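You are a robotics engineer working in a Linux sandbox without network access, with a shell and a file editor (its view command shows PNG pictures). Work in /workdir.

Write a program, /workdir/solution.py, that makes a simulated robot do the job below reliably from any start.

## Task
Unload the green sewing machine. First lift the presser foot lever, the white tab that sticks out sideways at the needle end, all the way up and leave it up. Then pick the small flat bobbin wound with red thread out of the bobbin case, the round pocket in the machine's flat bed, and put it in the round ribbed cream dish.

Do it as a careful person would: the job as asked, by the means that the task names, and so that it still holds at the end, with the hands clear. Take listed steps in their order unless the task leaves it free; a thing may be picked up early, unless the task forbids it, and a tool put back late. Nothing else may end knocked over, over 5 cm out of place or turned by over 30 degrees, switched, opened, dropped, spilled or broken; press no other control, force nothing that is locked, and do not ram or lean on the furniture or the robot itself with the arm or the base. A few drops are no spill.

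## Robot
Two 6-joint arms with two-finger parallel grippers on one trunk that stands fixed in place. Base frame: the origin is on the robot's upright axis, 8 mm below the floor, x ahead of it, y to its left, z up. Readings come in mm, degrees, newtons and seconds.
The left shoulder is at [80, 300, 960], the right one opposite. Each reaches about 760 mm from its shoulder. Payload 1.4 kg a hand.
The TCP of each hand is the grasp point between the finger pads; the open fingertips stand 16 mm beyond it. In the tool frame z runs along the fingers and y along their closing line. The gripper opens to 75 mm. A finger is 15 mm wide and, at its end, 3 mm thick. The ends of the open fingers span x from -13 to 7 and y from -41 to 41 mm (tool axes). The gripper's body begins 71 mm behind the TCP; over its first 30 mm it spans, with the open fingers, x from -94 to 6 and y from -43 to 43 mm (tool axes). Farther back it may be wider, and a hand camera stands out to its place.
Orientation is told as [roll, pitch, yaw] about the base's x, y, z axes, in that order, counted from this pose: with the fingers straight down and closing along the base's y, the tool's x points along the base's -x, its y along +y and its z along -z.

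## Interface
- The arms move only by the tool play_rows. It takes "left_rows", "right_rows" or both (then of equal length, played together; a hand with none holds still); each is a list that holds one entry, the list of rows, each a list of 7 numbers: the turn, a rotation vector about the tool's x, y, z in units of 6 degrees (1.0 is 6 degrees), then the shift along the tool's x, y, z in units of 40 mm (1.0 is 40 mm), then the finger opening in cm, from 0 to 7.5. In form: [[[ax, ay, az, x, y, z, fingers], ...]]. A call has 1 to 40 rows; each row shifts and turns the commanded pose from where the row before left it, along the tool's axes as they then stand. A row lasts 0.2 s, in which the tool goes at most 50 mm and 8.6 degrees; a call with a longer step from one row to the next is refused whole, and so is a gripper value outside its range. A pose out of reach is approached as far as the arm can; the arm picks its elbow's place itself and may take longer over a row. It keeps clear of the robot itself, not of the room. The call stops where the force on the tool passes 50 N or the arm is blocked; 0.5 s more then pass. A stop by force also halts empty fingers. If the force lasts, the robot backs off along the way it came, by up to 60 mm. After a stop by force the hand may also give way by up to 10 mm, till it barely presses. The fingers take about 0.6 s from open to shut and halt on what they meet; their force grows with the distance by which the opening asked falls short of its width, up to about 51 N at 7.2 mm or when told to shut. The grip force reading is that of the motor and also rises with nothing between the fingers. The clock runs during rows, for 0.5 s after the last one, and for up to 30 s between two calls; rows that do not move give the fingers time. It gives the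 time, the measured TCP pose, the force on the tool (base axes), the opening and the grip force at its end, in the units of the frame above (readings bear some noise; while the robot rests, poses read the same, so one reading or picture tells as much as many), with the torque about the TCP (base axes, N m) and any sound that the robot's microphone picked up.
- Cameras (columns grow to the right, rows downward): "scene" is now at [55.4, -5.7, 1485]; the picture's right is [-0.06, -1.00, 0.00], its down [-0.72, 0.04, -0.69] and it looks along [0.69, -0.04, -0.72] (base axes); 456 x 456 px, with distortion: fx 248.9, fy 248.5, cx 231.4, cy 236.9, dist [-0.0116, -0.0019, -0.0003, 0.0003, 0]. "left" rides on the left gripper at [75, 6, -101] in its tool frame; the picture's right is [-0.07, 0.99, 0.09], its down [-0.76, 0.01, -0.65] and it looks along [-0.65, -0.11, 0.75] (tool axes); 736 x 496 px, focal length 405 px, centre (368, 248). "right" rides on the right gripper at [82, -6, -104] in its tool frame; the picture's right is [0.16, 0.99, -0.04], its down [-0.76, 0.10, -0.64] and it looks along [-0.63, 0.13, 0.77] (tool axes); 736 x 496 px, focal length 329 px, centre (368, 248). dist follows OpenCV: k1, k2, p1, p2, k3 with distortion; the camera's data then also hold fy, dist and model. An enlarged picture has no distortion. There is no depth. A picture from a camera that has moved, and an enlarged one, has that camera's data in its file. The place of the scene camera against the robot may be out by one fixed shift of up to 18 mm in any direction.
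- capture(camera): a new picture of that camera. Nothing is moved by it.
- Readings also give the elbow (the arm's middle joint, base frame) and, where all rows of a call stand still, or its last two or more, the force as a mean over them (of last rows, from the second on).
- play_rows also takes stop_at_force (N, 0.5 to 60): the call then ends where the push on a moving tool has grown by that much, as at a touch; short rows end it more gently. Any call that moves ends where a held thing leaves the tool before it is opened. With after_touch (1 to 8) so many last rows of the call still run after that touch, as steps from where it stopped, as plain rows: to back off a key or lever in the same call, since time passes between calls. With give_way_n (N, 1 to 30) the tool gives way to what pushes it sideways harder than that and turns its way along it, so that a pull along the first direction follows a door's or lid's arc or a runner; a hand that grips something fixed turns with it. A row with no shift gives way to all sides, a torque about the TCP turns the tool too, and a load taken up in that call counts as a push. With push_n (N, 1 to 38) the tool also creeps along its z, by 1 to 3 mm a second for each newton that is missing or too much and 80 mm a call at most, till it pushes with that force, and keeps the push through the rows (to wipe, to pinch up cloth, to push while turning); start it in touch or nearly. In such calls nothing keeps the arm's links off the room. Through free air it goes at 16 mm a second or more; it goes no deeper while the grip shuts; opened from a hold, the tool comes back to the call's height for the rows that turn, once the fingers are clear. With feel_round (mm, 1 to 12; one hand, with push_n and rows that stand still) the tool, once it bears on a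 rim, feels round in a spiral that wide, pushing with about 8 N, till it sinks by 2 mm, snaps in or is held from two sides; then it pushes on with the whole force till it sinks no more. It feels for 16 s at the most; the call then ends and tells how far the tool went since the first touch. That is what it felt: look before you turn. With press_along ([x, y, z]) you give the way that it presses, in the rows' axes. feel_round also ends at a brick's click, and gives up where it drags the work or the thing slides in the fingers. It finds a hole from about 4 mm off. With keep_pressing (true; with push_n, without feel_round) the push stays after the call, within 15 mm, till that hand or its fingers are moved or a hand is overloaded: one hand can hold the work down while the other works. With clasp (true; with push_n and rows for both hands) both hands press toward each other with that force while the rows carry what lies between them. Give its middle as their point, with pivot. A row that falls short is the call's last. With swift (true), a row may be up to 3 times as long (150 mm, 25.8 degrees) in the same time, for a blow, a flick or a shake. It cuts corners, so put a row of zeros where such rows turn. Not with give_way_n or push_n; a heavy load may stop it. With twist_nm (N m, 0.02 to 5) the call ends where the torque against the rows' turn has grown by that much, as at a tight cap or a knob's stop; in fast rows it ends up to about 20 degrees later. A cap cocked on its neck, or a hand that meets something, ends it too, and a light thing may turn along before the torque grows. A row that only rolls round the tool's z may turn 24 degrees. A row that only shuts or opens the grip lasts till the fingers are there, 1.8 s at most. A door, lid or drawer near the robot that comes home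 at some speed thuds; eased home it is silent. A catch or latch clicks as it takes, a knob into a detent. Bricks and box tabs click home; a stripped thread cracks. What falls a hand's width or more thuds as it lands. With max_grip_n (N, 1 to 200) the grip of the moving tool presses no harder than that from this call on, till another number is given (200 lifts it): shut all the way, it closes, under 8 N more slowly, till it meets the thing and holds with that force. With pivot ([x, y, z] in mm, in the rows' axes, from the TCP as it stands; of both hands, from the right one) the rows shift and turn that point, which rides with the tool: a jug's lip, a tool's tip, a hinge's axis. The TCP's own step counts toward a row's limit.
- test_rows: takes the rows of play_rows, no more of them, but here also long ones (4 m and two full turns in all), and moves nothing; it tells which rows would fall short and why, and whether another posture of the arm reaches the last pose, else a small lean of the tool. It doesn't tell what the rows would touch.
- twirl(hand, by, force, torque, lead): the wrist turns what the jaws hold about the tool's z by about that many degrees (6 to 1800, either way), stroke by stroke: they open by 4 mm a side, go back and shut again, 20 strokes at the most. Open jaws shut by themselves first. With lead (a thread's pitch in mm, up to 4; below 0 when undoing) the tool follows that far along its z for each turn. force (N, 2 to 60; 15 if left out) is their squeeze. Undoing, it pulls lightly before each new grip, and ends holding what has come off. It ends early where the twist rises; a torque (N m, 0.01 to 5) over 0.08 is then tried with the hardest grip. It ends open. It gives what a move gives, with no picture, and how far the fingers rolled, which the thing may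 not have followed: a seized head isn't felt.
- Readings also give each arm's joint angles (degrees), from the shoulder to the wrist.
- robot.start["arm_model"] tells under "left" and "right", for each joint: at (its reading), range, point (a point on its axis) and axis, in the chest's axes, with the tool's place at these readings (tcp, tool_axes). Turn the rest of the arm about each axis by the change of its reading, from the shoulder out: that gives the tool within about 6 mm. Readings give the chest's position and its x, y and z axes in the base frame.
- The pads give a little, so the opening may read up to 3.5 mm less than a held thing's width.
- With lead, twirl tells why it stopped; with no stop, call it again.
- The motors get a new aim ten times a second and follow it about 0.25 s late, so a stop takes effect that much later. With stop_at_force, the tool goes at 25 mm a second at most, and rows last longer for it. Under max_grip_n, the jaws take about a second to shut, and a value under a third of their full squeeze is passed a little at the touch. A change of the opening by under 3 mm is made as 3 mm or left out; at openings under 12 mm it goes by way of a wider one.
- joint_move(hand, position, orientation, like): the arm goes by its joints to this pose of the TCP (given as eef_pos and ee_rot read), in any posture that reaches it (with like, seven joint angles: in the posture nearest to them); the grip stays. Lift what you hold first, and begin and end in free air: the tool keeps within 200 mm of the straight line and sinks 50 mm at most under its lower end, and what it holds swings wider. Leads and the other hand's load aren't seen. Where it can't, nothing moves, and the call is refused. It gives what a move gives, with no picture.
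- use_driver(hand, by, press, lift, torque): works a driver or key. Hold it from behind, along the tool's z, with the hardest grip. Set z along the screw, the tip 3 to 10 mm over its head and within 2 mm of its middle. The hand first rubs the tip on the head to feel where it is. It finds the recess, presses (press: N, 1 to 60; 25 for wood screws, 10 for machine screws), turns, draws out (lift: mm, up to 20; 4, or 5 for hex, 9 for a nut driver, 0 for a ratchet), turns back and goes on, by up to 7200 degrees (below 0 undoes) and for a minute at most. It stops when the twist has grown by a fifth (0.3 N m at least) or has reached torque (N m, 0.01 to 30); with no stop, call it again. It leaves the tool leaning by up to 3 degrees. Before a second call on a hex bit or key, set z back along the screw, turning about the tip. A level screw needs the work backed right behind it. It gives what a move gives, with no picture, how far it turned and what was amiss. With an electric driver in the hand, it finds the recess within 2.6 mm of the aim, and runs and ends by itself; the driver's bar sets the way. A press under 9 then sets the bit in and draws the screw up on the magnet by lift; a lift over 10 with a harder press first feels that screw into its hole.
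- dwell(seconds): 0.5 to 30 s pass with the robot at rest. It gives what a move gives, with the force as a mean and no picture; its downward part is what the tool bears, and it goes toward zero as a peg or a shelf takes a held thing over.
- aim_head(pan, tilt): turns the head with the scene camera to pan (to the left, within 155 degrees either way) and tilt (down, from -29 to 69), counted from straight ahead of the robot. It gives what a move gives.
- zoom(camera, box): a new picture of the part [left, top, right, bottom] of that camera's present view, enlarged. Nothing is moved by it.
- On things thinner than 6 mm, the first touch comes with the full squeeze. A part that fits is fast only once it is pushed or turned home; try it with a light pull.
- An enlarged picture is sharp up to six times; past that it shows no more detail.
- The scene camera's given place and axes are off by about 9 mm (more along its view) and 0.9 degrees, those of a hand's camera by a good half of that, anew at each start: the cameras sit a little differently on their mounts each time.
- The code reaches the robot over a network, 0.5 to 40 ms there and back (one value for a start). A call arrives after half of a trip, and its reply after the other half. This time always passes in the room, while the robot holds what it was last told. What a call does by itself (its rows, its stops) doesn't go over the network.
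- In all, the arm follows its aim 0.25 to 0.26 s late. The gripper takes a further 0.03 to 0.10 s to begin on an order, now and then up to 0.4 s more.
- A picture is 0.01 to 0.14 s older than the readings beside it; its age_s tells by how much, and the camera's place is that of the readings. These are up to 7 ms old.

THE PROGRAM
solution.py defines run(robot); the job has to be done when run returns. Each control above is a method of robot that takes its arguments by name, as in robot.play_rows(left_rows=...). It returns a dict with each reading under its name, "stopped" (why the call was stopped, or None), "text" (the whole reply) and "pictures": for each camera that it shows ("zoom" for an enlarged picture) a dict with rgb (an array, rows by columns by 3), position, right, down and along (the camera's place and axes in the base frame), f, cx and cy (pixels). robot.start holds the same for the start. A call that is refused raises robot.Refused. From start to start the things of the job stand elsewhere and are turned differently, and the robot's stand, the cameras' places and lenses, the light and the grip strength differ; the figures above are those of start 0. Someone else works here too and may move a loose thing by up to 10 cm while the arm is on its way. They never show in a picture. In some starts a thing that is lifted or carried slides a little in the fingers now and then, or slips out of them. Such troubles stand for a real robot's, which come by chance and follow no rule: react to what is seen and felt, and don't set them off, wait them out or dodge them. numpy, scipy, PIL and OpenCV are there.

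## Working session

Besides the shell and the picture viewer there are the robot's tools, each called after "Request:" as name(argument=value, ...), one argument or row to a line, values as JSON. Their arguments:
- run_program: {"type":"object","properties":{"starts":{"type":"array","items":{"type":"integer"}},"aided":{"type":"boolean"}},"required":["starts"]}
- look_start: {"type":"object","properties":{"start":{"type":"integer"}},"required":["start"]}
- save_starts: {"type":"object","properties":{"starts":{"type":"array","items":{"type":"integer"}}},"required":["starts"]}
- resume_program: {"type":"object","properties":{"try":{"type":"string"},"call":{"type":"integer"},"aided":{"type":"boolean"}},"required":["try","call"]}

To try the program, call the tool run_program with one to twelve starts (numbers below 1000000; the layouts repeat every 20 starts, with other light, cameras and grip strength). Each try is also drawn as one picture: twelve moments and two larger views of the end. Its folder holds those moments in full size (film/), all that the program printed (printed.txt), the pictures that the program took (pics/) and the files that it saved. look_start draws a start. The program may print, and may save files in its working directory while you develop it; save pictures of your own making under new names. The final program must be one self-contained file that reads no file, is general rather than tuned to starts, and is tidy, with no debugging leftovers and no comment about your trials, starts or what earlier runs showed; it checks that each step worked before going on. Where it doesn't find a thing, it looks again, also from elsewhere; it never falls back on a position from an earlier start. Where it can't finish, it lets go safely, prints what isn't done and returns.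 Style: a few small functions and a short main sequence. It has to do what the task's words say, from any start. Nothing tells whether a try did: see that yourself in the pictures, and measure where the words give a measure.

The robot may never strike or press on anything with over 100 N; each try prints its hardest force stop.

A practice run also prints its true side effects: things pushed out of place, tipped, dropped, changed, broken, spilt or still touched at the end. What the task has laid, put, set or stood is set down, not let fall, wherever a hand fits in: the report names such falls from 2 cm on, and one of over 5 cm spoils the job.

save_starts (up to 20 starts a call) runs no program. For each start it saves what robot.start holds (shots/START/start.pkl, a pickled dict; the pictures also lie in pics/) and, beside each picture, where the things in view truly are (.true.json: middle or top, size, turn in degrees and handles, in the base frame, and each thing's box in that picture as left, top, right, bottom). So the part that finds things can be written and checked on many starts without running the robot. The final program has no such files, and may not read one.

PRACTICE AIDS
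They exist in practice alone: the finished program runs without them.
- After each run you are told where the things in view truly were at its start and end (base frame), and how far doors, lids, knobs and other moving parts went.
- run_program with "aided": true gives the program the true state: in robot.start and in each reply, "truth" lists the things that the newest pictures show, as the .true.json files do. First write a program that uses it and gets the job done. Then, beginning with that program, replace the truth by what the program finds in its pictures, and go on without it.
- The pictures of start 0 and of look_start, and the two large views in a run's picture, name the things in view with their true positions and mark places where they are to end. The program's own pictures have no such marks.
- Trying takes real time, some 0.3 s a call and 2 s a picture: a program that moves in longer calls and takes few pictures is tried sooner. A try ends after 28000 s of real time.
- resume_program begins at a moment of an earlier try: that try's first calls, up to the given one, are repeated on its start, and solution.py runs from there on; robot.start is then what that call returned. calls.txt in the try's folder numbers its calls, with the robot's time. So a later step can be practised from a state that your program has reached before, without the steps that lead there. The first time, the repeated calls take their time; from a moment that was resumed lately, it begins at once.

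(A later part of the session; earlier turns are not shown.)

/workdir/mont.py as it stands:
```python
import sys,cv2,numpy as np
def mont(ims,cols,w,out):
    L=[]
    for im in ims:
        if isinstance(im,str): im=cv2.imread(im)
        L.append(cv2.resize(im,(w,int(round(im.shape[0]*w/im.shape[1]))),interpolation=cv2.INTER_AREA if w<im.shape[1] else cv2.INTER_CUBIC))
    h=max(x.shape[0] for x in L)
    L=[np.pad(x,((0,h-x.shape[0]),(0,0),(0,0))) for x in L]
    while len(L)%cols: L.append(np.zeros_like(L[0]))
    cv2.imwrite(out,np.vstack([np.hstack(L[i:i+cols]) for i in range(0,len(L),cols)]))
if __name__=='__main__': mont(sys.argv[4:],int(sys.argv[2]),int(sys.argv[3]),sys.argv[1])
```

Request:
resume_program(
  try="026_start127",
  call=50,
)

```text
start 127: the program ran to its end; ended at 237 s after 125 calls; force stops 0; side effects: none; picture: runs/028_start127/film.png
truly, at the start (base frame, mm): presser foot lever middle [729.0, 25.0, 884.0], slid to 13.2 (shut 0.0, open 13.0); ramekin middle [558.0, -185.0, 805.0], turned 160.0 degrees; book middle [455.0, 492.0, 772.0], turned -45.0 degrees; book middle [454.0, 492.0, 735.0], turned -43.0 degrees; stiff leather strap middle [486.0, 97.0, 785.0], turned -38.0 degrees; book middle [455.0, 492.0, 708.0], turned -45.0 degrees; book middle [333.0, 567.0, 1051.0], turned -44.0 degrees; book middle [453.0, 493.0, 679.0], turned -43.0 degrees; potted money plant middle [648.0, 224.0, 909.0], turned -55.0 degrees; sewing machine switch middle [828.0, -285.0, 801.0], slid to -0.0 (shut 0.0, open 22.0); book middle [458.0, 489.0, 1258.0], turned -43.0 degrees
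truly, at the end (base frame, mm): presser foot lever middle [731.0, 27.0, 897.0], slid to 0.0 (shut 0.0, open 13.0); wound bobbin middle [605.0, -177.0, 794.0], turned 110.0 degrees; ramekin middle [558.0, -185.0, 805.0], turned 160.0 degrees; book middle [455.0, 492.0, 772.0], turned -45.0 degrees; book middle [454.0, 492.0, 735.0], turned -43.0 degrees; stiff leather strap middle [486.0, 97.0, 785.0], turned -38.0 degrees; book middle [455.0, 492.0, 708.0], turned -45.0 degrees; book middle [333.0, 567.0, 1051.0], turned -44.0 degrees; book middle [453.0, 493.0, 679.0], turned -43.0 degrees; potted money plant middle [648.0, 224.0, 909.0], turned -55.0 degrees; sewing machine switch middle [828.0, -284.0, 801.0], slid to -0.0 (shut 0.0, open 22.0); book middle [458.0, 489.0, 1258.0], turned -43.0 degrees
truly, parts that move: presser foot lever slides from 0 (shut) to 13 (open) mm: 13.2 at the start, 0 to 13.2 on the way, 0 at the end; sewing machine switch slides from 0 (shut) to 22 (open) mm: -0 at the start, -0 to -0 on the way, -0 at the end; sewing run key slides from 0 (shut) to 3 (open) mm: -0 at the start, -0 to -0 on the way, -0 at the end; needle bar slides from 0 (shut) to 19 (open) mm: -0 at the start, -0 to -0 on the way, -0 at the end; stitch length dial turns from 0 (shut) to 120 (open) degrees: 0 at the start, 0 to 0 on the way, 0 at the end; bobbin winder switch slides from 0 (shut) to 22 (open) mm: 0 at the start, 0 to 0 on the way, 0 at the end; left craft sideboard door turns from 0 (shut) to 100 (open) degrees: 0 at the start, 0 to 0 on the way, 0 at the end; hand wheel turns from 0 (shut) to 360 (open) degrees: -0 at the start, -0 to -0 on the way, -0 at the end
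```

```bash
cd /workdir && grep -v '^$' runs/028_start127/printed.txt | cut -c1-130 | grep -v "scene\|in_dish" | head -70; ls runs/028_start127/pics | grep -v json | head -40 | tr '\n' ' '; cat pm.py; python pm.py runs/028_start127 right 0 60 4 440
```

```text
find_machine 0.92 [825.0,-92.2,777.5] up [0.0,0.0] yaw 45.8 
red_spots [[-234.7,-355.3,5.0]]
red_spots [[-234.2,-355.3,5.0]]
red_spots []
  #13 76.9 r travel/hand_look [598.7,-181.3,919.5] e [-1.1,-3.3,-8.3] w 59.6 
find_machine_near 0.77 [653.3,-190.2,782.3] up [5.3,-1.5] yaw 48.0 
find_dish 0.54 [553.5,-189.0,777.6] up [4.7,-2.3] yaw 48.0 
red_spots [[-216.6,89.2,5.0],[-137.5,-183.5,5.0],[106.7,-1208.1,5.0]]
  #15 87.2 r travel/pick_bobbin [578.5,-203.3,861.4] e [-3.4,-1.5,-13.2] w 39.6 
find_fingers 0.94 [-1.0,4.1,3.4] up [16.2,2.9] yaw -168.2 
find_machine_near 0.84 [603.3,-178.9,783.5] up [2.4,0.6] yaw 46.7 
find_bobbin 0.0 [606.5,-195.0,804.1] up [2.4,0.6] yaw 46.7 
  #21 93.4 r line/reach [592.8,-191.8,850.1] e [-0.1,-3.9,-13.8] w 39.6 
  #22 94.3 r reach/locate_bobbin [591.7,-189.7,864.4] e [-1.2,-1.8,0.5] w 39.6 
  #23 95.3 r reach/locate_bobbin [590.1,-188.9,865.9] e [-2.8,-1.0,2.0] w 39.6 
  #24 96.2 r reach/locate_bobbin [592.9,-188.1,866.1] e [-0.0,-0.2,2.2] w 39.6 
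find_bobbin 0.0 [606.7,-195.3,805.0] up [2.4,0.6] yaw 46.7 
Trouble: the bobbin was not found
  #28 102.7 r send_home/survey [390.5,-299.8,877.5] e [-1.6,-1.3,-7.6] w 39.6 
find_machine 0.91 [825.6,-92.2,776.8] up [0.0,-0.0] yaw 46.1 
red_spots [[-234.0,-355.6,5.0]]
red_spots [[-234.2,-355.5,5.0]]
red_spots []
  #40 111.3 r travel/hand_look [599.7,-181.8,918.6] e [-0.0,-4.0,-9.1] w 59.6 
find_machine_near 0.78 [649.7,-191.1,783.1] up [5.0,-1.5] yaw 47.9 
find_dish 0.55 [548.5,-188.7,780.1] up [3.9,-2.6] yaw 47.9 
red_spots [[-220.9,91.9,5.0]]
  #42 121.6 r travel/pick_bobbin [575.0,-203.6,864.1] e [-1.7,-0.9,-10.4] w 39.6 
find_machine_near 0.85 [598.8,-181.4,784.5] up [3.4,1.1] yaw 47.1 
find_bobbin 0.0 [619.2,-182.9,779.8] up [3.4,1.1] yaw 47.1 
  #46 127.9 r line/reach [585.8,-193.5,858.2] e [-1.4,-4.7,-5.5] w 39.6 
  #47 128.8 r reach/locate_bobbin [586.6,-188.5,863.4] e [-0.6,0.3,-0.3] w 39.6 
find_bobbin 0.0 [601.1,-196.2,803.1] up [3.4,1.1] yaw 47.1 
Trouble: the bobbin was not found
  #51 135.2 r send_home/survey [391.2,-299.8,877.5] e [-0.9,-1.3,-7.6] w 39.6 
find_machine 0.91 [825.3,-91.9,777.1] up [0.0,-0.0] yaw 46.2 
red_spots [[-234.4,-355.4,5.0]]
red_spots [[-234.2,-355.2,5.0]]
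red_spots []
  #63 143.7 r travel/hand_look [595.7,-182.3,918.8] e [-4.1,-4.4,-9.0] w 59.6 
find_machine_near 0.8 [643.7,-185.7,788.9] up [5.6,-2.2] yaw 48.3 
find_dish 0.55 [547.4,-185.4,784.4] up [6.3,-3.1] yaw 48.3 
red_spots [[-218.0,93.4,5.0],[-139.2,-184.9,5.0]]
  #65 154.5 r travel/pick_bobbin [576.6,-201.7,864.1] e [-1.4,-1.0,-10.5] w 39.6 
find_machine_near 0.86 [599.6,-179.7,785.1] up [3.2,1.1] yaw 47.0 
find_bobbin 0.0 [601.3,-176.4,796.3] up [3.2,1.1] yaw 47.0 
  #69 160.1 r line/reach [586.7,-192.4,856.3] e [-3.2,-5.7,-7.9] w 39.6 
  #70 161.0 r reach/locate_bobbin [587.7,-188.5,866.1] e [-2.2,-1.8,1.9] w 39.6 
  #71 161.9 r reach/locate_bobbin [590.3,-187.0,865.6] e [0.4,-0.3,1.4] w 39.6 
find_bobbin 0.0 [616.5,-188.1,784.2] up [3.2,1.1] yaw 47.0 
Trouble: the bobbin was not found
  #75 168.4 r send_home/survey [388.7,-300.9,877.2] e [-3.4,-2.4,-7.9] w 39.6 
find_machine 0.9 [825.2,-92.1,777.4] up [0.0,-0.0] yaw 46.1 
red_spots [[-234.9,-355.2,5.0]]
red_spots [[-234.7,-354.9,5.0]]
red_spots []
  #87 176.9 r travel/hand_look [599.3,-183.6,920.5] e [-0.3,-5.6,-7.5] w 59.6 
find_machine_near 0.77 [642.8,-186.2,790.4] up [5.7,-2.1] yaw 48.2 
find_dish 0.54 [547.0,-186.0,785.4] up [5.6,-3.1] yaw 48.2 
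red_spots [[-219.4,93.2,5.0],[-139.9,-186.1,5.0]]
  #89 187.3 r travel/pick_bobbin [574.6,-203.3,864.1] e [-2.2,-2.2,-10.8] w 39.6 
find_machine_near 0.85 [598.6,-179.0,784.0] up [3.4,1.1] yaw 47.1 
find_bobbin 0.0 [616.4,-176.0,778.2] up [3.4,1.1] yaw 47.1 
  #93 193.6 r line/reach [586.9,-190.5,858.4] e [0.1,-3.3,-5.5] w 39.6 
  #94 194.6 r reach/locate_bobbin [585.7,-190.9,863.8] e [-1.1,-3.7,-0.1] w 39.6 
  #95 195.5 r reach/locate_bobbin [587.5,-185.1,860.7] e [0.7,2.1,-3.2] w 39.6 
  #96 196.4 r reach/locate_bobbin [583.1,-187.7,861.2] e [-3.7,-0.5,-2.7] w 39.6 
find_bobbin 0.0 [603.8,-173.4,775.1] up [3.4,1.1] yaw 47.1 
Trouble: the bobbin was not found
  #100 202.7 r send_home/survey [389.8,-300.5,877.2] e [-2.3,-2.0,-7.9] w 39.6 
061_scene.png 062_zoom.png 063_zoom.png 064_zoom.png 065_zoom.png 066_zoom.png 067_zoom.png 068_zoom.png 069_zoom.png 070_zoom.png 071_zoom.png 072_zoom.png 075_right.png 078_right.png 079_zoom.png 080_right.png 081_right.png 082_zoom.png 088_right.png 089_right.png 090_zoom.png 093_zoom.png 094_zoom.png 095_zoom.png 096_zoom.png 097_zoom.png 098_zoom.png 099_zoom.png 100_zoom.png 101_zoom.png 102_zoom.png 103_zoom.png 106_right.png 109_right.png 110_right.png 111_zoom.png 115_right.png 116_right.png 117_zoom.png 119_zoom.png import sys,glob,cv2
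from mont import mont
r,pat,a,b,cols,w=sys.argv[1:7]
F=sorted(glob.glob(f'{r}/pics/*{pat}.png'))[int(a):int(b)];ims=[]
for f in F:
    im=cv2.imread(f);cv2.putText(im,f.split('/')[-1][:-4],(5,30),0,1,(0,255,255),2);ims.append(im)
mont(ims,int(cols),int(w),sys.argv[7] if len(sys.argv)>7 else 'v/a.png')
```

View /workdir/v/a.png

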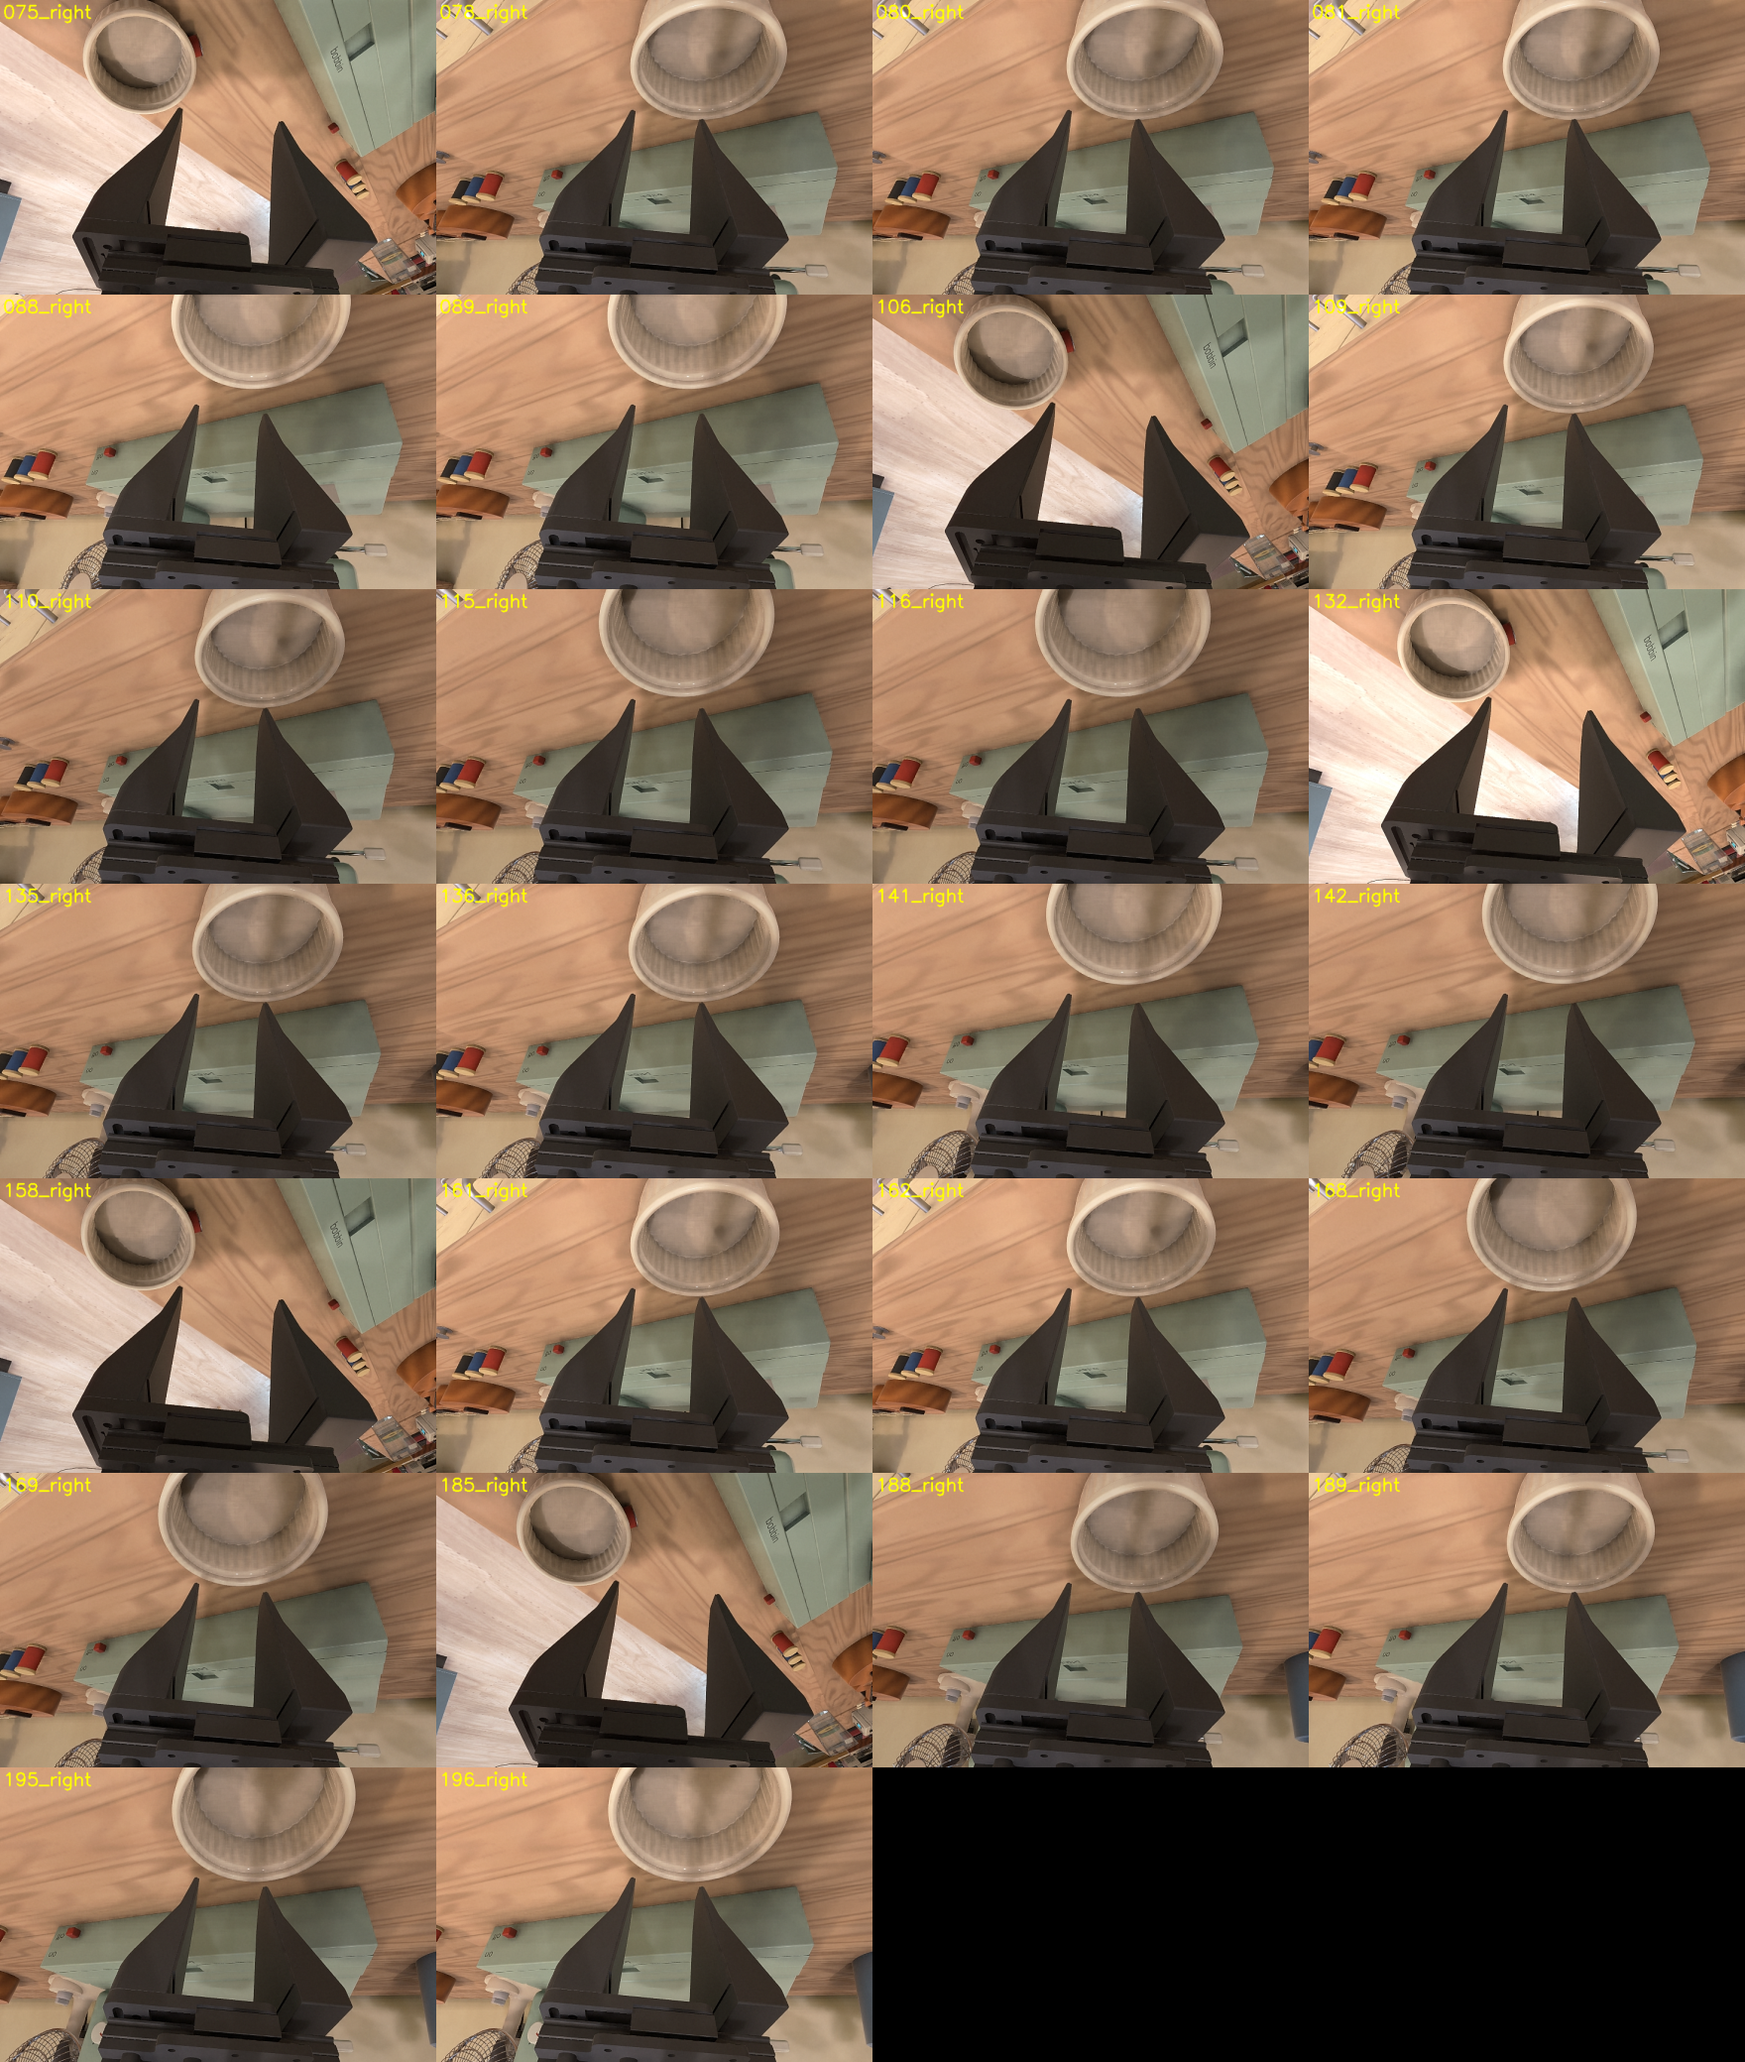

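```bash
cd /workdir && cp main.py main_v8.py && cp main.py solution.py && awk 'length>120{print FILENAME": "FNR": "length}' solution.py; python -m pyflakes solution.py 2>&1 | head; grep -n "print\|open(" solution.py; wc -l solution.py
```

```text
solution.py: 216: 122
solution.py: 462: 122
python3.13: No module named pyflakes
929:            print("Trouble:", trouble)
943:        print("The hands are not clear:", trouble)
949:        print("Not done: the lever is not up, and the bobbin is still in the machine.")
951:        print("Not done: the lever is up, but the bobbin is not in the dish.")
952 solution.py
```

Request:
run_program(
  starts=[210,211,212,213,214,215,216,217,218,219],
)

```text
start 210: the program ran to its end; ended at 99 s after 73 calls; force stops 0; side effects: none; picture: runs/029_start210/film.png
truly, at the start (base frame, mm): presser foot lever middle [530.0, 464.0, 887.0], slid to 13.2 (shut 0.0, open 13.0); wound bobbin middle [653.0, 341.0, 847.0], turned 176.0 degrees; ramekin middle [514.0, 204.0, 810.0], turned -20.0 degrees; stiff leather strap middle [340.0, 349.0, 788.0], turned 9.0 degrees; potted money plant middle [363.0, 573.0, 912.0], turned 47.0 degrees; sewing machine middle [670.0, 440.0, 923.0], turned -4.0 degrees; stitch length dial middle [806.0, 386.0, 912.0], turned to 0.0 degrees (shut 0.0, open 120.0)
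truly, at the end (base frame, mm): presser foot lever middle [530.0, 464.0, 900.0], slid to 0.0 (shut 0.0, open 13.0); wound bobbin middle [516.0, 206.0, 801.0], turned 156.0 degrees; ramekin middle [514.0, 204.0, 810.0], turned -19.0 degrees; stiff leather strap middle [340.0, 349.0, 788.0], turned 9.0 degrees; potted money plant middle [363.0, 573.0, 912.0], turned 47.0 degrees; book middle [22.0, 649.0, 769.0], turned -5.0 degrees; book middle [21.0, 649.0, 735.0], turned -4.0 degrees; sewing run key middle [638.0, 409.0, 1007.0], slid to -0.0 (shut 0.0, open 3.0); book middle [22.0, 649.0, 707.0], turned -5.0 degrees; book middle [20.0, 649.0, 681.0], turned -4.0 degrees
truly, parts that move: presser foot lever slides from 0 (shut) to 13 (open) mm: 13.2 at the start, -0 to 13.2 on the way, 0 at the end; stitch length dial turns from 0 (shut) to 120 (open) degrees: 0 at the start, 0 to 0 on the way, 0 at the end; needle bar slides from 0 (shut) to 19 (open) mm: -0 at the start, -0 to -0 on the way, -0 at the end; sewing run key slides from 0 (shut) to 3 (open) mm: -0 at the start, -0 to -0 on the way, -0 at the end; sewing machine switch slides from 0 (shut) to 22 (open) mm: -0 at the start, -0 to -0 on the way, -0 at the end; bobbin winder switch slides from 0 (shut) to 22 (open) mm: 0 at the start, 0 to 0 on the way, 0 at the end; hand wheel turns from 0 (shut) to 360 (open) degrees: -0 at the start, -0 to -0 on the way, -0 at the end; left craft sideboard door turns from 0 (shut) to 100 (open) degrees: 11.7 at the start, 11.7 to 11.7 on the way, 11.7 at the end

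start 211: the program ran to its end; ended at 98 s after 73 calls; force stops 0; side effects: none; picture: runs/029_start211/film.png
truly, at the start (base frame, mm): presser foot lever middle [672.0, 105.0, 878.0], slid to 13.2 (shut 0.0, open 13.0); ramekin middle [363.0, 20.0, 801.0], turned 149.0 degrees; potted money plant middle [574.0, 311.0, 903.0], turned -83.0 degrees; stiff leather strap middle [474.0, 117.0, 779.0], turned -76.0 degrees; book middle [402.0, 573.0, 762.0], turned -45.0 degrees; book middle [401.0, 574.0, 726.0], turned -44.0 degrees; book middle [402.0, 573.0, 699.0], turned -45.0 degrees; book middle [401.0, 575.0, 672.0], turned -44.0 degrees; sewing machine switch middle [769.0, -206.0, 796.0], slid to -0.0 (shut 0.0, open 22.0); sewing run key middle [718.0, -7.0, 998.0], slid to -0.0 (shut 0.0, open 3.0)
truly, at the end (base frame, mm): presser foot lever middle [674.0, 106.0, 891.0], slid to 0.0 (shut 0.0, open 13.0); wound bobbin middle [356.0, 17.0, 792.0], turned 162.0 degrees; ramekin middle [363.0, 20.0, 801.0], turned 149.0 degrees; potted money plant middle [574.0, 311.0, 903.0], turned -83.0 degrees; stiff leather strap middle [474.0, 117.0, 779.0], turned -76.0 degrees; book middle [402.0, 573.0, 762.0], turned -45.0 degrees; book middle [401.0, 574.0, 726.0], turned -44.0 degrees; book middle [402.0, 573.0, 699.0], turned -45.0 degrees; book middle [401.0, 575.0, 672.0], turned -44.0 degrees
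truly, parts that move: presser foot lever slides from 0 (shut) to 13 (open) mm: 13.2 at the start, -0 to 13.2 on the way, 0 at the end; sewing machine switch slides from 0 (shut) to 22 (open) mm: -0 at the start, -0 to -0 on the way, -0 at the end; sewing run key slides from 0 (shut) to 3 (open) mm: -0 at the start, -0 to -0 on the way, -0 at the end; needle bar slides from 0 (shut) to 19 (open) mm: -0 at the start, -0 to -0 on the way, -0 at the end; stitch length dial turns from 0 (shut) to 120 (open) degrees: 0 at the start, 0 to 0 on the way, 0 at the end; hand wheel turns from 0 (shut) to 360 (open) degrees: -0 at the start, -0 to -0 on the way, -0 at the end; left craft sideboard door turns from 0 (shut) to 100 (open) degrees: 0 at the start, 0 to 0 on the way, 0 at the end

start 212: the program ran to its end; ended at 89 s after 60 calls; force stops 0; side effects: none; picture: runs/029_start212/film.png
truly, at the start (base frame, mm): presser foot lever middle [762.0, 432.0, 882.0], slid to 13.2 (shut 0.0, open 13.0); wound bobbin middle [757.0, 258.0, 841.0], turned 130.0 degrees; ramekin middle [628.0, 227.0, 806.0], turned 113.0 degrees; stiff leather strap middle [599.0, 456.0, 783.0], turned -57.0 degrees
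truly, at the end (base frame, mm): presser foot lever middle [762.0, 432.0, 895.0], slid to 0.0 (shut 0.0, open 13.0); wound bobbin middle [630.0, 226.0, 796.0], turned 142.0 degrees; ramekin middle [630.0, 227.0, 806.0], turned 113.0 degrees; stiff leather strap middle [599.0, 456.0, 783.0], turned -57.0 degrees
truly, parts that move: presser foot lever slides from 0 (shut) to 13 (open) mm: 13.2 at the start, -0 to 13.2 on the way, 0 at the end; sewing run key slides from 0 (shut) to 3 (open) mm: -0 at the start, -0 to -0 on the way, -0 at the end; stitch length dial turns from 0 (shut) to 120 (open) degrees: 0 at the start, 0 to 0 on the way, 0 at the end; hand wheel turns from 0 (shut) to 360 (open) degrees: -0 at the start, -0 to -0 on the way, -0 at the end; needle bar slides from 0 (shut) to 19 (open) mm: -0 at the start, -0 to -0 on the way, -0 at the end; sewing machine switch slides from 0 (shut) to 22 (open) mm: -0 at the start, -0 to -0 on the way, -0 at the end; bobbin winder switch slides from 0 (shut) to 22 (open) mm: 0 at the start, 0 to 0 on the way, 0 at the end; left craft sideboard door turns from 0 (shut) to 100 (open) degrees: 0 at the start, 0 to 0 on the way, 0 at the end

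start 213: the program ran to its end; ended at 107 s after 65 calls; force stops 0; side effects: none; picture: runs/029_start213/film.png
truly, at the start (base frame, mm): presser foot lever middle [444.0, 479.0, 876.0], slid to 13.2 (shut 0.0, open 13.0); wound bobbin middle [574.0, 363.0, 836.0], turned 179.0 degrees; ramekin middle [351.0, 208.0, 799.0], turned 116.0 degrees; needle bar middle [481.0, 459.0, 890.0], slid to -0.0 (shut 0.0, open 19.0); stiff leather strap middle [244.0, 346.0, 778.0], turned -50.0 degrees; sewing machine middle [585.0, 463.0, 912.0], turned -1.0 degrees; potted money plant middle [196.0, 646.0, 902.0], turned 56.0 degrees; hand wheel middle [787.0, 480.0, 981.0], turned to -0.0 degrees (shut 0.0, open 360.0)
truly, at the end (base frame, mm): presser foot lever middle [445.0, 481.0, 890.0], slid to 0.0 (shut 0.0, open 13.0); wound bobbin middle [359.0, 206.0, 790.0], turned 162.0 degrees; ramekin middle [351.0, 208.0, 799.0], turned 116.0 degrees; stiff leather strap middle [244.0, 346.0, 778.0], turned -50.0 degrees; potted money plant middle [196.0, 646.0, 902.0], turned 56.0 degrees; sewing run key middle [555.0, 431.0, 996.0], slid to -0.0 (shut 0.0, open 3.0); sewing machine middle [586.0, 464.0, 912.0], turned -1.0 degrees; book middle [-73.0, 635.0, 762.0], turned -2.0 degrees
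truly, parts that move: presser foot lever slides from 0 (shut) to 13 (open) mm: 13.2 at the start, -0 to 13.2 on the way, 0 at the end; needle bar slides from 0 (shut) to 19 (open) mm: -0 at the start, -0 to -0 on the way, -0 at the end; hand wheel turns from 0 (shut) to 360 (open) degrees: -0 at the start, -0 to -0 on the way, -0 at the end; sewing machine switch slides from 0 (shut) to 22 (open) mm: -0 at the start, -0 to -0 on the way, -0 at the end; bobbin winder switch slides from 0 (shut) to 22 (open) mm: 0 at the start, 0 to 0 on the way, 0 at the end; sewing run key slides from 0 (shut) to 3 (open) mm: -0 at the start, -0 to -0 on the way, -0 at the end; stitch length dial turns from 0 (shut) to 120 (open) degrees: 0 at the start, 0 to 0 on the way, 0 at the end; left craft sideboard door turns from 0 (shut) to 100 (open) degrees: 0 at the start, 0 to 0 on the way, 0 at the end

start 214: the program ran to its end; ended at 91 s after 68 calls; force stops 0; side effects: none; picture: runs/029_start214/film.png
truly, at the start (base frame, mm): presser foot lever middle [704.0, 103.0, 874.0], slid to 13.2 (shut 0.0, open 13.0); wound bobbin middle [705.0, -71.0, 834.0], turned 132.0 degrees; ramekin middle [532.0, -62.0, 799.0], turned 127.0 degrees; stiff leather strap middle [519.0, 190.0, 775.0], turned -99.0 degrees; potted money plant middle [694.0, 329.0, 899.0], turned -73.0 degrees; book middle [470.0, 591.0, 764.0], turned -50.0 degrees; book middle [470.0, 592.0, 727.0], turned -48.0 degrees; book middle [470.0, 591.0, 698.0], turned -50.0 degrees; book middle [469.0, 592.0, 669.0], turned -48.0 degrees; sewing machine switch middle [778.0, -214.0, 792.0], slid to -0.0 (shut 0.0, open 22.0); empty bobbin middle [811.0, -392.0, 780.0], turned -48.0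 degrees
truly, at the end (base frame, mm): presser foot lever middle [707.0, 105.0, 887.0], slid to 0.0 (shut 0.0, open 13.0); wound bobbin middle [522.0, -67.0, 789.0], turned 124.0 degrees; ramekin middle [532.0, -62.0, 799.0], turned 127.0 degrees; stiff leather strap middle [519.0, 190.0, 775.0], turned -99.0 degrees; potted money plant middle [694.0, 329.0, 899.0], turned -73.0 degrees; book middle [470.0, 591.0, 764.0], turned -50.0 degrees; book middle [470.0, 592.0, 727.0], turned -48.0 degrees; book middle [470.0, 591.0, 698.0], turned -50.0 degrees; book middle [469.0, 592.0, 669.0], turned -48.0 degrees; sewing machine switch middle [778.0, -213.0, 792.0], slid to -0.0 (shut 0.0, open 22.0)
truly, parts that move: presser foot lever slides from 0 (shut) to 13 (open) mm: 13.2 at the start, 0 to 13.2 on the way, 0 at the end; sewing machine switch slides from 0 (shut) to 22 (open) mm: -0 at the start, -0 to -0 on the way, -0 at the end; needle bar slides from 0 (shut) to 19 (open) mm: -0 at the start, -0 to -0 on the way, -0 at the end; sewing run key slides from 0 (shut) to 3 (open) mm: -0 at the start, -0 to -0 on the way, -0 at the end; stitch length dial turns from 0 (shut) to 120 (open) degrees: 0 at the start, 0 to 0 on the way, 0 at the end; hand wheel turns from 0 (shut) to 360 (open) degrees: -0 at the start, -0 to -0 on the way, 0 at the end; bobbin winder switch slides from 0 (shut) to 22 (open) mm: 0 at the start, 0 to 0 on the way, 0 at the end; left craft sideboard door turns from 0 (shut) to 100 (open) degrees: 0 at the start, 0 to 0 on the way, 0 at the end

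start 215: the program ran to its end; ended at 94 s after 71 calls; force stops 0; side effects: none; picture: runs/029_start215/film.png
truly, at the start (base frame, mm): presser foot lever middle [786.0, 39.0, 887.0], slid to 13.2 (shut 0.0, open 13.0); wound bobbin middle [680.0, -99.0, 846.0], turned 94.0 degrees; ramekin middle [516.0, 108.0, 810.0], turned 163.0 degrees; full bobbin middle [568.0, -467.0, 792.0], turned -86.0 degrees; sewing machine switch middle [648.0, -256.0, 804.0], slid to -0.0 (shut 0.0, open 22.0); stiff leather strap middle [679.0, 204.0, 788.0], turned -81.0 degrees; stitch length dial middle [745.0, -245.0, 911.0], turned to 0.0 degrees (shut 0.0, open 120.0); hand wheel middle [813.0, -303.0, 991.0], turned to -0.0 degrees (shut 0.0, open 360.0); sewing machine middle [780.0, -103.0, 922.0], turned -86.0 degrees; sewing run key middle [745.0, -75.0, 1006.0], slid to -0.0 (shut 0.0, open 3.0)
truly, at the end (base frame, mm): presser foot lever middle [790.0, 38.0, 900.0], slid to 0.0 (shut 0.0, open 13.0); wound bobbin middle [506.0, 102.0, 801.0], turned 117.0 degrees; ramekin middle [515.0, 108.0, 810.0], turned 162.0 degrees; empty bobbin middle [565.0, -417.0, 792.0], turned -86.0 degrees; full bobbin middle [568.0, -467.0, 792.0], turned -86.0 degrees; sewing machine switch middle [649.0, -255.0, 804.0], slid to -0.0 (shut 0.0, open 22.0); thread spool middle [647.0, -447.0, 809.0], turned -86.0 degrees; stiff leather strap middle [679.0, 204.0, 788.0], turned -81.0 degrees; thread spool middle [650.0, -492.0, 809.0], turned -86.0 degrees; stitch length dial middle [746.0, -245.0, 911.0], turned to 0.0 degrees (shut 0.0, open 120.0); hand wheel middle [813.0, -304.0, 991.0], turned to -0.0 degrees (shut 0.0, open 360.0); sewing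 machine middle [783.0, -103.0, 922.0], turned -87.0 degrees; sewing run key middle [747.0, -75.0, 1006.0], slid to -0.0 (shut 0.0, open 3.0)
truly, parts that move: presser foot lever slides from 0 (shut) to 13 (open) mm: 13.2 at the start, 0 to 13.2 on the way, 0 at the end; sewing machine switch slides from 0 (shut) to 22 (open) mm: -0 at the start, -0 to -0 on the way, -0 at the end; stitch length dial turns from 0 (shut) to 120 (open) degrees: 0 at the start, 0 to 0 on the way, 0 at the end; hand wheel turns from 0 (shut) to 360 (open) degrees: -0 at the start, -0 to -0 on the way, -0 at the end; sewing run key slides from 0 (shut) to 3 (open) mm: -0 at the start, -0 to -0 on the way, -0 at the end; bobbin winder switch slides from 0 (shut) to 22 (open) mm: 0 at the start, 0 to 0 on the way, 0 at the end; needle bar slides from 0 (shut) to 19 (open) mm: -0 at the start, -0 to -0 on the way, -0 at the end; desk fan speed dial turns from 0 (shut) to 120 (open) degrees: 0 at the start, 0 to 0 on the way, 0 at the end

start 216: the program ran to its end; ended at 98 s after 63 calls; force stops 0; side effects: none; picture: runs/029_start216/film.png
truly, at the start (base frame, mm): presser foot lever middle [418.0, 462.0, 870.0], slid to 13.2 (shut 0.0, open 13.0); wound bobbin middle [548.0, 347.0, 830.0], turned 180.0 degrees; ramekin middle [407.0, 197.0, 795.0], turned 105.0 degrees; needle bar middle [455.0, 443.0, 884.0], slid to -0.0 (shut 0.0, open 19.0); stiff leather strap middle [271.0, 359.0, 771.0], turned -10.0 degrees; sewing machine middle [559.0, 447.0, 906.0], turned 0.0 degrees; potted money plant middle [264.0, 603.0, 895.0], turned 39.0 degrees; hand wheel middle [761.0, 467.0, 975.0], turned to -0.0 degrees (shut 0.0, open 360.0)
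truly, at the end (base frame, mm): presser foot lever middle [419.0, 464.0, 883.0], slid to 0.0 (shut 0.0, open 13.0); wound bobbin middle [412.0, 189.0, 785.0], turned 164.0 degrees; ramekin middle [407.0, 196.0, 795.0], turned 105.0 degrees; stiff leather strap middle [271.0, 359.0, 771.0], turned -10.0 degrees; potted money plant middle [264.0, 603.0, 895.0], turned 39.0 degrees; sewing run key middle [529.0, 415.0, 990.0], slid to -0.0 (shut 0.0, open 3.0); sewing machine middle [559.0, 449.0, 906.0], turned 0.0 degrees; book middle [-102.0, 612.0, 756.0], turned -1.0 degrees
truly, parts that move: presser foot lever slides from 0 (shut) to 13 (open) mm: 13.2 at the start, 0 to 13.2 on the way, 0 at the end; needle bar slides from 0 (shut) to 19 (open) mm: -0 at the start, -0 to -0 on the way, -0 at the end; hand wheel turns from 0 (shut) to 360 (open) degrees: -0 at the start, -0 to -0 on the way, -0 at the end; sewing machine switch slides from 0 (shut) to 22 (open) mm: -0 at the start, -0 to -0 on the way, -0 at the end; bobbin winder switch slides from 0 (shut) to 22 (open) mm: 0 at the start, 0 to 0 on the way, 0 at the end; sewing run key slides from 0 (shut) to 3 (open) mm: -0 at the start, -0 to -0 on the way, -0 at the end; stitch length dial turns from 0 (shut) to 120 (open) degrees: 0 at the start, 0 to 0 on the way, 0 at the end; desk fan speed dial turns from 0 (shut) to 120 (open) degrees: 0 at the start, 0 to 0 on the way, 0 at the end

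start 217: the program ran to its end; ended at 88 s after 65 calls; force stops 0; side effects: none; picture: runs/029_start217/film.png
truly, at the start (base frame, mm): presser foot lever middle [714.0, 59.0, 882.0], slid to 13.2 (shut 0.0, open 13.0); wound bobbin middle [745.0, -112.0, 842.0], turned 142.0 degrees; ramekin middle [502.0, -87.0, 806.0], turned -99.0 degrees; stiff leather strap middle [494.0, 103.0, 783.0], turned -28.0 degrees; potted money plant middle [672.0, 291.0, 907.0], turned -8.0 degrees; book middle [398.0, 498.0, 765.0], turned -39.0 degrees; book middle [397.0, 499.0, 729.0], turned -38.0 degrees; book middle [398.0, 498.0, 701.0], turned -40.0 degrees; book middle [396.0, 499.0, 675.0], turned -38.0 degrees
truly, at the end (base frame, mm): presser foot lever middle [714.0, 60.0, 895.0], slid to 0.0 (shut 0.0, open 13.0); wound bobbin middle [499.0, -85.0, 796.0], turned 167.0 degrees; ramekin middle [507.0, -85.0, 806.0], turned -99.0 degrees; stiff leather strap middle [494.0, 103.0, 783.0], turned -28.0 degrees; potted money plant middle [672.0, 291.0, 907.0], turned -8.0 degrees; book middle [398.0, 498.0, 765.0], turned -39.0 degrees; book middle [397.0, 499.0, 729.0], turned -38.0 degrees; book middle [398.0, 498.0, 701.0], turned -40.0 degrees; book middle [396.0, 499.0, 675.0], turned -38.0 degrees
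truly, parts that move: presser foot lever slides from 0 (shut) to 13 (open) mm: 13.2 at the start, -0 to 13.2 on the way, 0 at the end; needle bar slides from 0 (shut) to 19 (open) mm: -0 at the start, -0 to -0 on the way, -0 at the end; sewing run key slides from 0 (shut) to 3 (open) mm: -0 at the start, -0 to -0 on the way, -0 at the end; stitch length dial turns from 0 (shut) to 120 (open) degrees: 0 at the start, 0 to 0 on the way, 0 at the end; sewing machine switch slides from 0 (shut) to 22 (open) mm: -0 at the start, -0 to -0 on the way, -0 at the end; hand wheel turns from 0 (shut) to 360 (open) degrees: -0 at the start, -0 to -0 on the way, -0 at the end; bobbin winder switch slides from 0 (shut) to 22 (open) mm: 0 at the start, 0 to 0 on the way, 0 at the end; left craft sideboard door turns from 0 (shut) to 100 (open) degrees: 0 at the start, 0 to 0 on the way, 0 at the end

start 218: the program ran to its end; ended at 93 s after 62 calls; force stops 0; side effects: none; picture: runs/029_start218/film.png
truly, at the start (base frame, mm): presser foot lever middle [631.0, 148.0, 875.0], slid to 13.2 (shut 0.0, open 13.0); wound bobbin middle [656.0, -24.0, 835.0], turned 140.0 degrees; ramekin middle [346.0, 22.0, 798.0], turned -125.0 degrees; potted money plant middle [559.0, 366.0, 900.0], turned -56.0 degrees; stiff leather strap middle [456.0, 130.0, 776.0], turned -17.0 degrees; needle bar middle [646.0, 109.0, 888.0], slid to -0.0 (shut 0.0, open 19.0); book middle [331.0, 598.0, 759.0], turned -41.0 degrees; book middle [330.0, 599.0, 724.0], turned -40.0 degrees; book middle [331.0, 598.0, 697.0], turned -42.0 degrees; book middle [329.0, 600.0, 669.0], turned -40.0 degrees; sewing machine switch middle [748.0, -156.0, 792.0], slid to -0.0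 (shut 0.0, open 22.0); sewing run key middle [684.0, 40.0, 994.0], slid to -0.0 (shut 0.0, open 3.0); thread spool middle [817.0, -216.0, 797.0], turned -57.0 degrees; sewing machine middle [729.0, 46.0, 910.0], turned -40.0 degrees; book middle [205.0, 667.0, 1051.0], turned -40.0 degrees
truly, at the end (base frame, mm): presser foot lever middle [632.0, 149.0, 888.0], slid to 0.0 (shut 0.0, open 13.0); wound bobbin middle [340.0, 21.0, 789.0], turned 164.0 degrees; ramekin middle [347.0, 22.0, 798.0], turned -125.0 degrees; potted money plant middle [559.0, 366.0, 900.0], turned -56.0 degrees; stiff leather strap middle [456.0, 130.0, 776.0], turned -17.0 degrees; needle bar middle [648.0, 110.0, 888.0], slid to -0.0 (shut 0.0, open 19.0); book middle [331.0, 598.0, 759.0], turned -41.0 degrees; book middle [330.0, 599.0, 724.0], turned -40.0 degrees; book middle [331.0, 598.0, 697.0], turned -42.0 degrees; book middle [329.0, 600.0, 669.0], turned -40.0 degrees; sewing run key middle [685.0, 41.0, 994.0], slid to -0.0 (shut 0.0, open 3.0); thread spool middle [817.0, -216.0, 797.0], turned -57.0 degrees; book middle [205.0, 667.0, 1051.0], turned -40.0 degrees; sewing machine middle [730.0, 47.0, 910.0], turned -41.0 degrees
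truly, parts that move: presser foot lever slides from 0 (shut) to 13 (open) mm: 13.2 at the start, -0 to 13.2 on the way, 0 at the end; needle bar slides from 0 (shut) to 19 (open) mm: -0 at the start, -0 to -0 on the way, -0 at the end; sewing machine switch slides from 0 (shut) to 22 (open) mm: -0 at the start, -0 to -0 on the way, -0 at the end; sewing run key slides from 0 (shut) to 3 (open) mm: -0 at the start, -0 to -0 on the way, -0 at the end; stitch length dial turns from 0 (shut) to 120 (open) degrees: 0 at the start, 0 to 0 on the way, 0 at the end; hand wheel turns from 0 (shut) to 360 (open) degrees: -0 at the start, -0 to -0 on the way, 0 at the end; bobbin winder switch slides from 0 (shut) to 22 (open) mm: 0 at the start, 0 to 0 on the way, 0 at the end; left craft sideboard door turns from 0 (shut) to 100 (open) degrees: 0 at the start, 0 to 0 on the way, 0 at the end

start 219: the program ran to its end; ended at 90 s after 69 calls; force stops 0; side effects: none; picture: runs/029_start219/film.png
truly, at the start (base frame, mm): presser foot lever middle [783.0, 30.0, 884.0], slid to 13.2 (shut 0.0, open 13.0); wound bobbin middle [682.0, -112.0, 844.0], turned 96.0 degrees; ramekin middle [517.0, 8.0, 807.0], turned -67.0 degrees; sewing machine switch middle [657.0, -270.0, 802.0], slid to -0.0 (shut 0.0, open 22.0); full bobbin middle [585.0, -484.0, 790.0], turned -84.0 degrees; stiff leather strap middle [624.0, 164.0, 785.0], turned -47.0 degrees; stitch length dial middle [753.0, -255.0, 909.0], turned to 0.0 degrees (shut 0.0, open 120.0); sewing run key middle [746.0, -85.0, 1004.0], slid to -0.0 (shut 0.0, open 3.0); sewing machine middle [783.0, -111.0, 920.0], turned -84.0 degrees; hand wheel middle [824.0, -310.0, 989.0], turned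 to -0.0 degrees (shut 0.0, open 360.0); thread spool middle [548.0, -402.0, 482.0], turned -116.0 degrees
truly, at the end (base frame, mm): presser foot lever middle [785.0, 30.0, 897.0], slid to 0.0 (shut 0.0, open 13.0); wound bobbin middle [518.0, 11.0, 798.0], turned 112.0 degrees; ramekin middle [521.0, 10.0, 807.0], turned -67.0 degrees; empty bobbin middle [580.0, -434.0, 790.0], turned -84.0 degrees; sewing machine switch middle [658.0, -270.0, 802.0], slid to -0.0 (shut 0.0, open 22.0); full bobbin middle [585.0, -484.0, 790.0], turned -84.0 degrees; stiff leather strap middle [624.0, 164.0, 785.0], turned -47.0 degrees; thread spool middle [659.0, -416.0, 806.0], turned -84.0 degrees; thread spool middle [663.0, -460.0, 806.0], turned -84.0 degrees; thread spool middle [668.0, -505.0, 806.0], turned -84.0 degrees; stitch length dial middle [754.0, -255.0, 909.0], turned to 0.0 degrees (shut 0.0, open 120.0); sewing run key middle [748.0, -85.0, 1004.0], slid to -0.0 (shut 0.0, open 3.0); sewing machine middle [784.0, -111.0, 920.0], turned -84.0 degrees; hand wheel middle [824.0, -311.0, 989.0], turned to -0.0 degrees (shut 0.0, open 360.0); thread spool middle [548.0, -402.0, 482.0], turned -116.0 degrees
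truly, parts that move: presser foot lever slides from 0 (shut) to 13 (open) mm: 13.2 at the start, -0 to 13.2 on the way, 0 at the end; sewing machine switch slides from 0 (shut) to 22 (open) mm: -0 at the start, -0 to -0 on the way, -0 at the end; stitch length dial turns from 0 (shut) to 120 (open) degrees: 0 at the start, 0 to 0 on the way, 0 at the end; sewing run key slides from 0 (shut) to 3 (open) mm: -0 at the start, -0 to -0 on the way, -0 at the end; hand wheel turns from 0 (shut) to 360 (open) degrees: -0 at the start, -0 to -0 on the way, -0 at the end; bobbin winder switch slides from 0 (shut) to 22 (open) mm: 0 at the start, 0 to 0 on the way, 0 at the end; needle bar slides from 0 (shut) to 19 (open) mm: -0 at the start, -0 to -0 on the way, -0 at the end; left craft sideboard door turns from 0 (shut) to 100 (open) degrees: 0 at the start, 0 to 0 on the way, 0 at the end
```

```bash
cd /workdir && for f in runs/029*/printed.txt; do echo "$f: $(cat $f | tr '\n' ';')"; done; sed -n '214,218p;459,464p' solution.py
```

```text
runs/029_start210/printed.txt: 
runs/029_start211/printed.txt: 
runs/029_start212/printed.txt: 
runs/029_start213/printed.txt: 
runs/029_start214/printed.txt: 
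runs/029_start215/printed.txt: 
runs/029_start216/printed.txt: 
runs/029_start217/printed.txt: 
runs/029_start218/printed.txt: 
runs/029_start219/printed.txt: 
def thread_outline(eye, sunk):
    """The red band of the bobbin; of one sunk in the pocket, its upper half."""
    ends = [half_ring(eye, FLANGE_RADIUS if sign * eye[2] > THREAD_HALF else THREAD_RADIUS, sign * THREAD_HALF)[:, ::sign]
            for sign in ((1,) if sunk else (1, -1))]
    return np.concatenate(ends + flanks(eye, (THREAD_RADIUS, -1 if sunk else -4), (THREAD_RADIUS, 3)))
    """Room between parts of the arm and a floor, whatever stands behind the tab, the machine and the dish."""
    (_, elbow, knuckle, wrist), axes = chain(side, joints)
    motor = wrist - 60 * (axes @ turn(-joints[5] * UP))[:, 0]
    points = machine.own(np.vstack([wrist + (HAND_BALLS[:, :3] - WRIST) @ axes.T, motor, knuckle, (knuckle + elbow) / 2]))
    found = [points[:, 2] - floor, 50 - points[:, 0], *([dish_gaps(points, dish)] if dish else [])]
    found += [distance_out(np.maximum(low - points, points - high)) for low, high, _ in [*BODY, NEEDLE_ZONE]]
```

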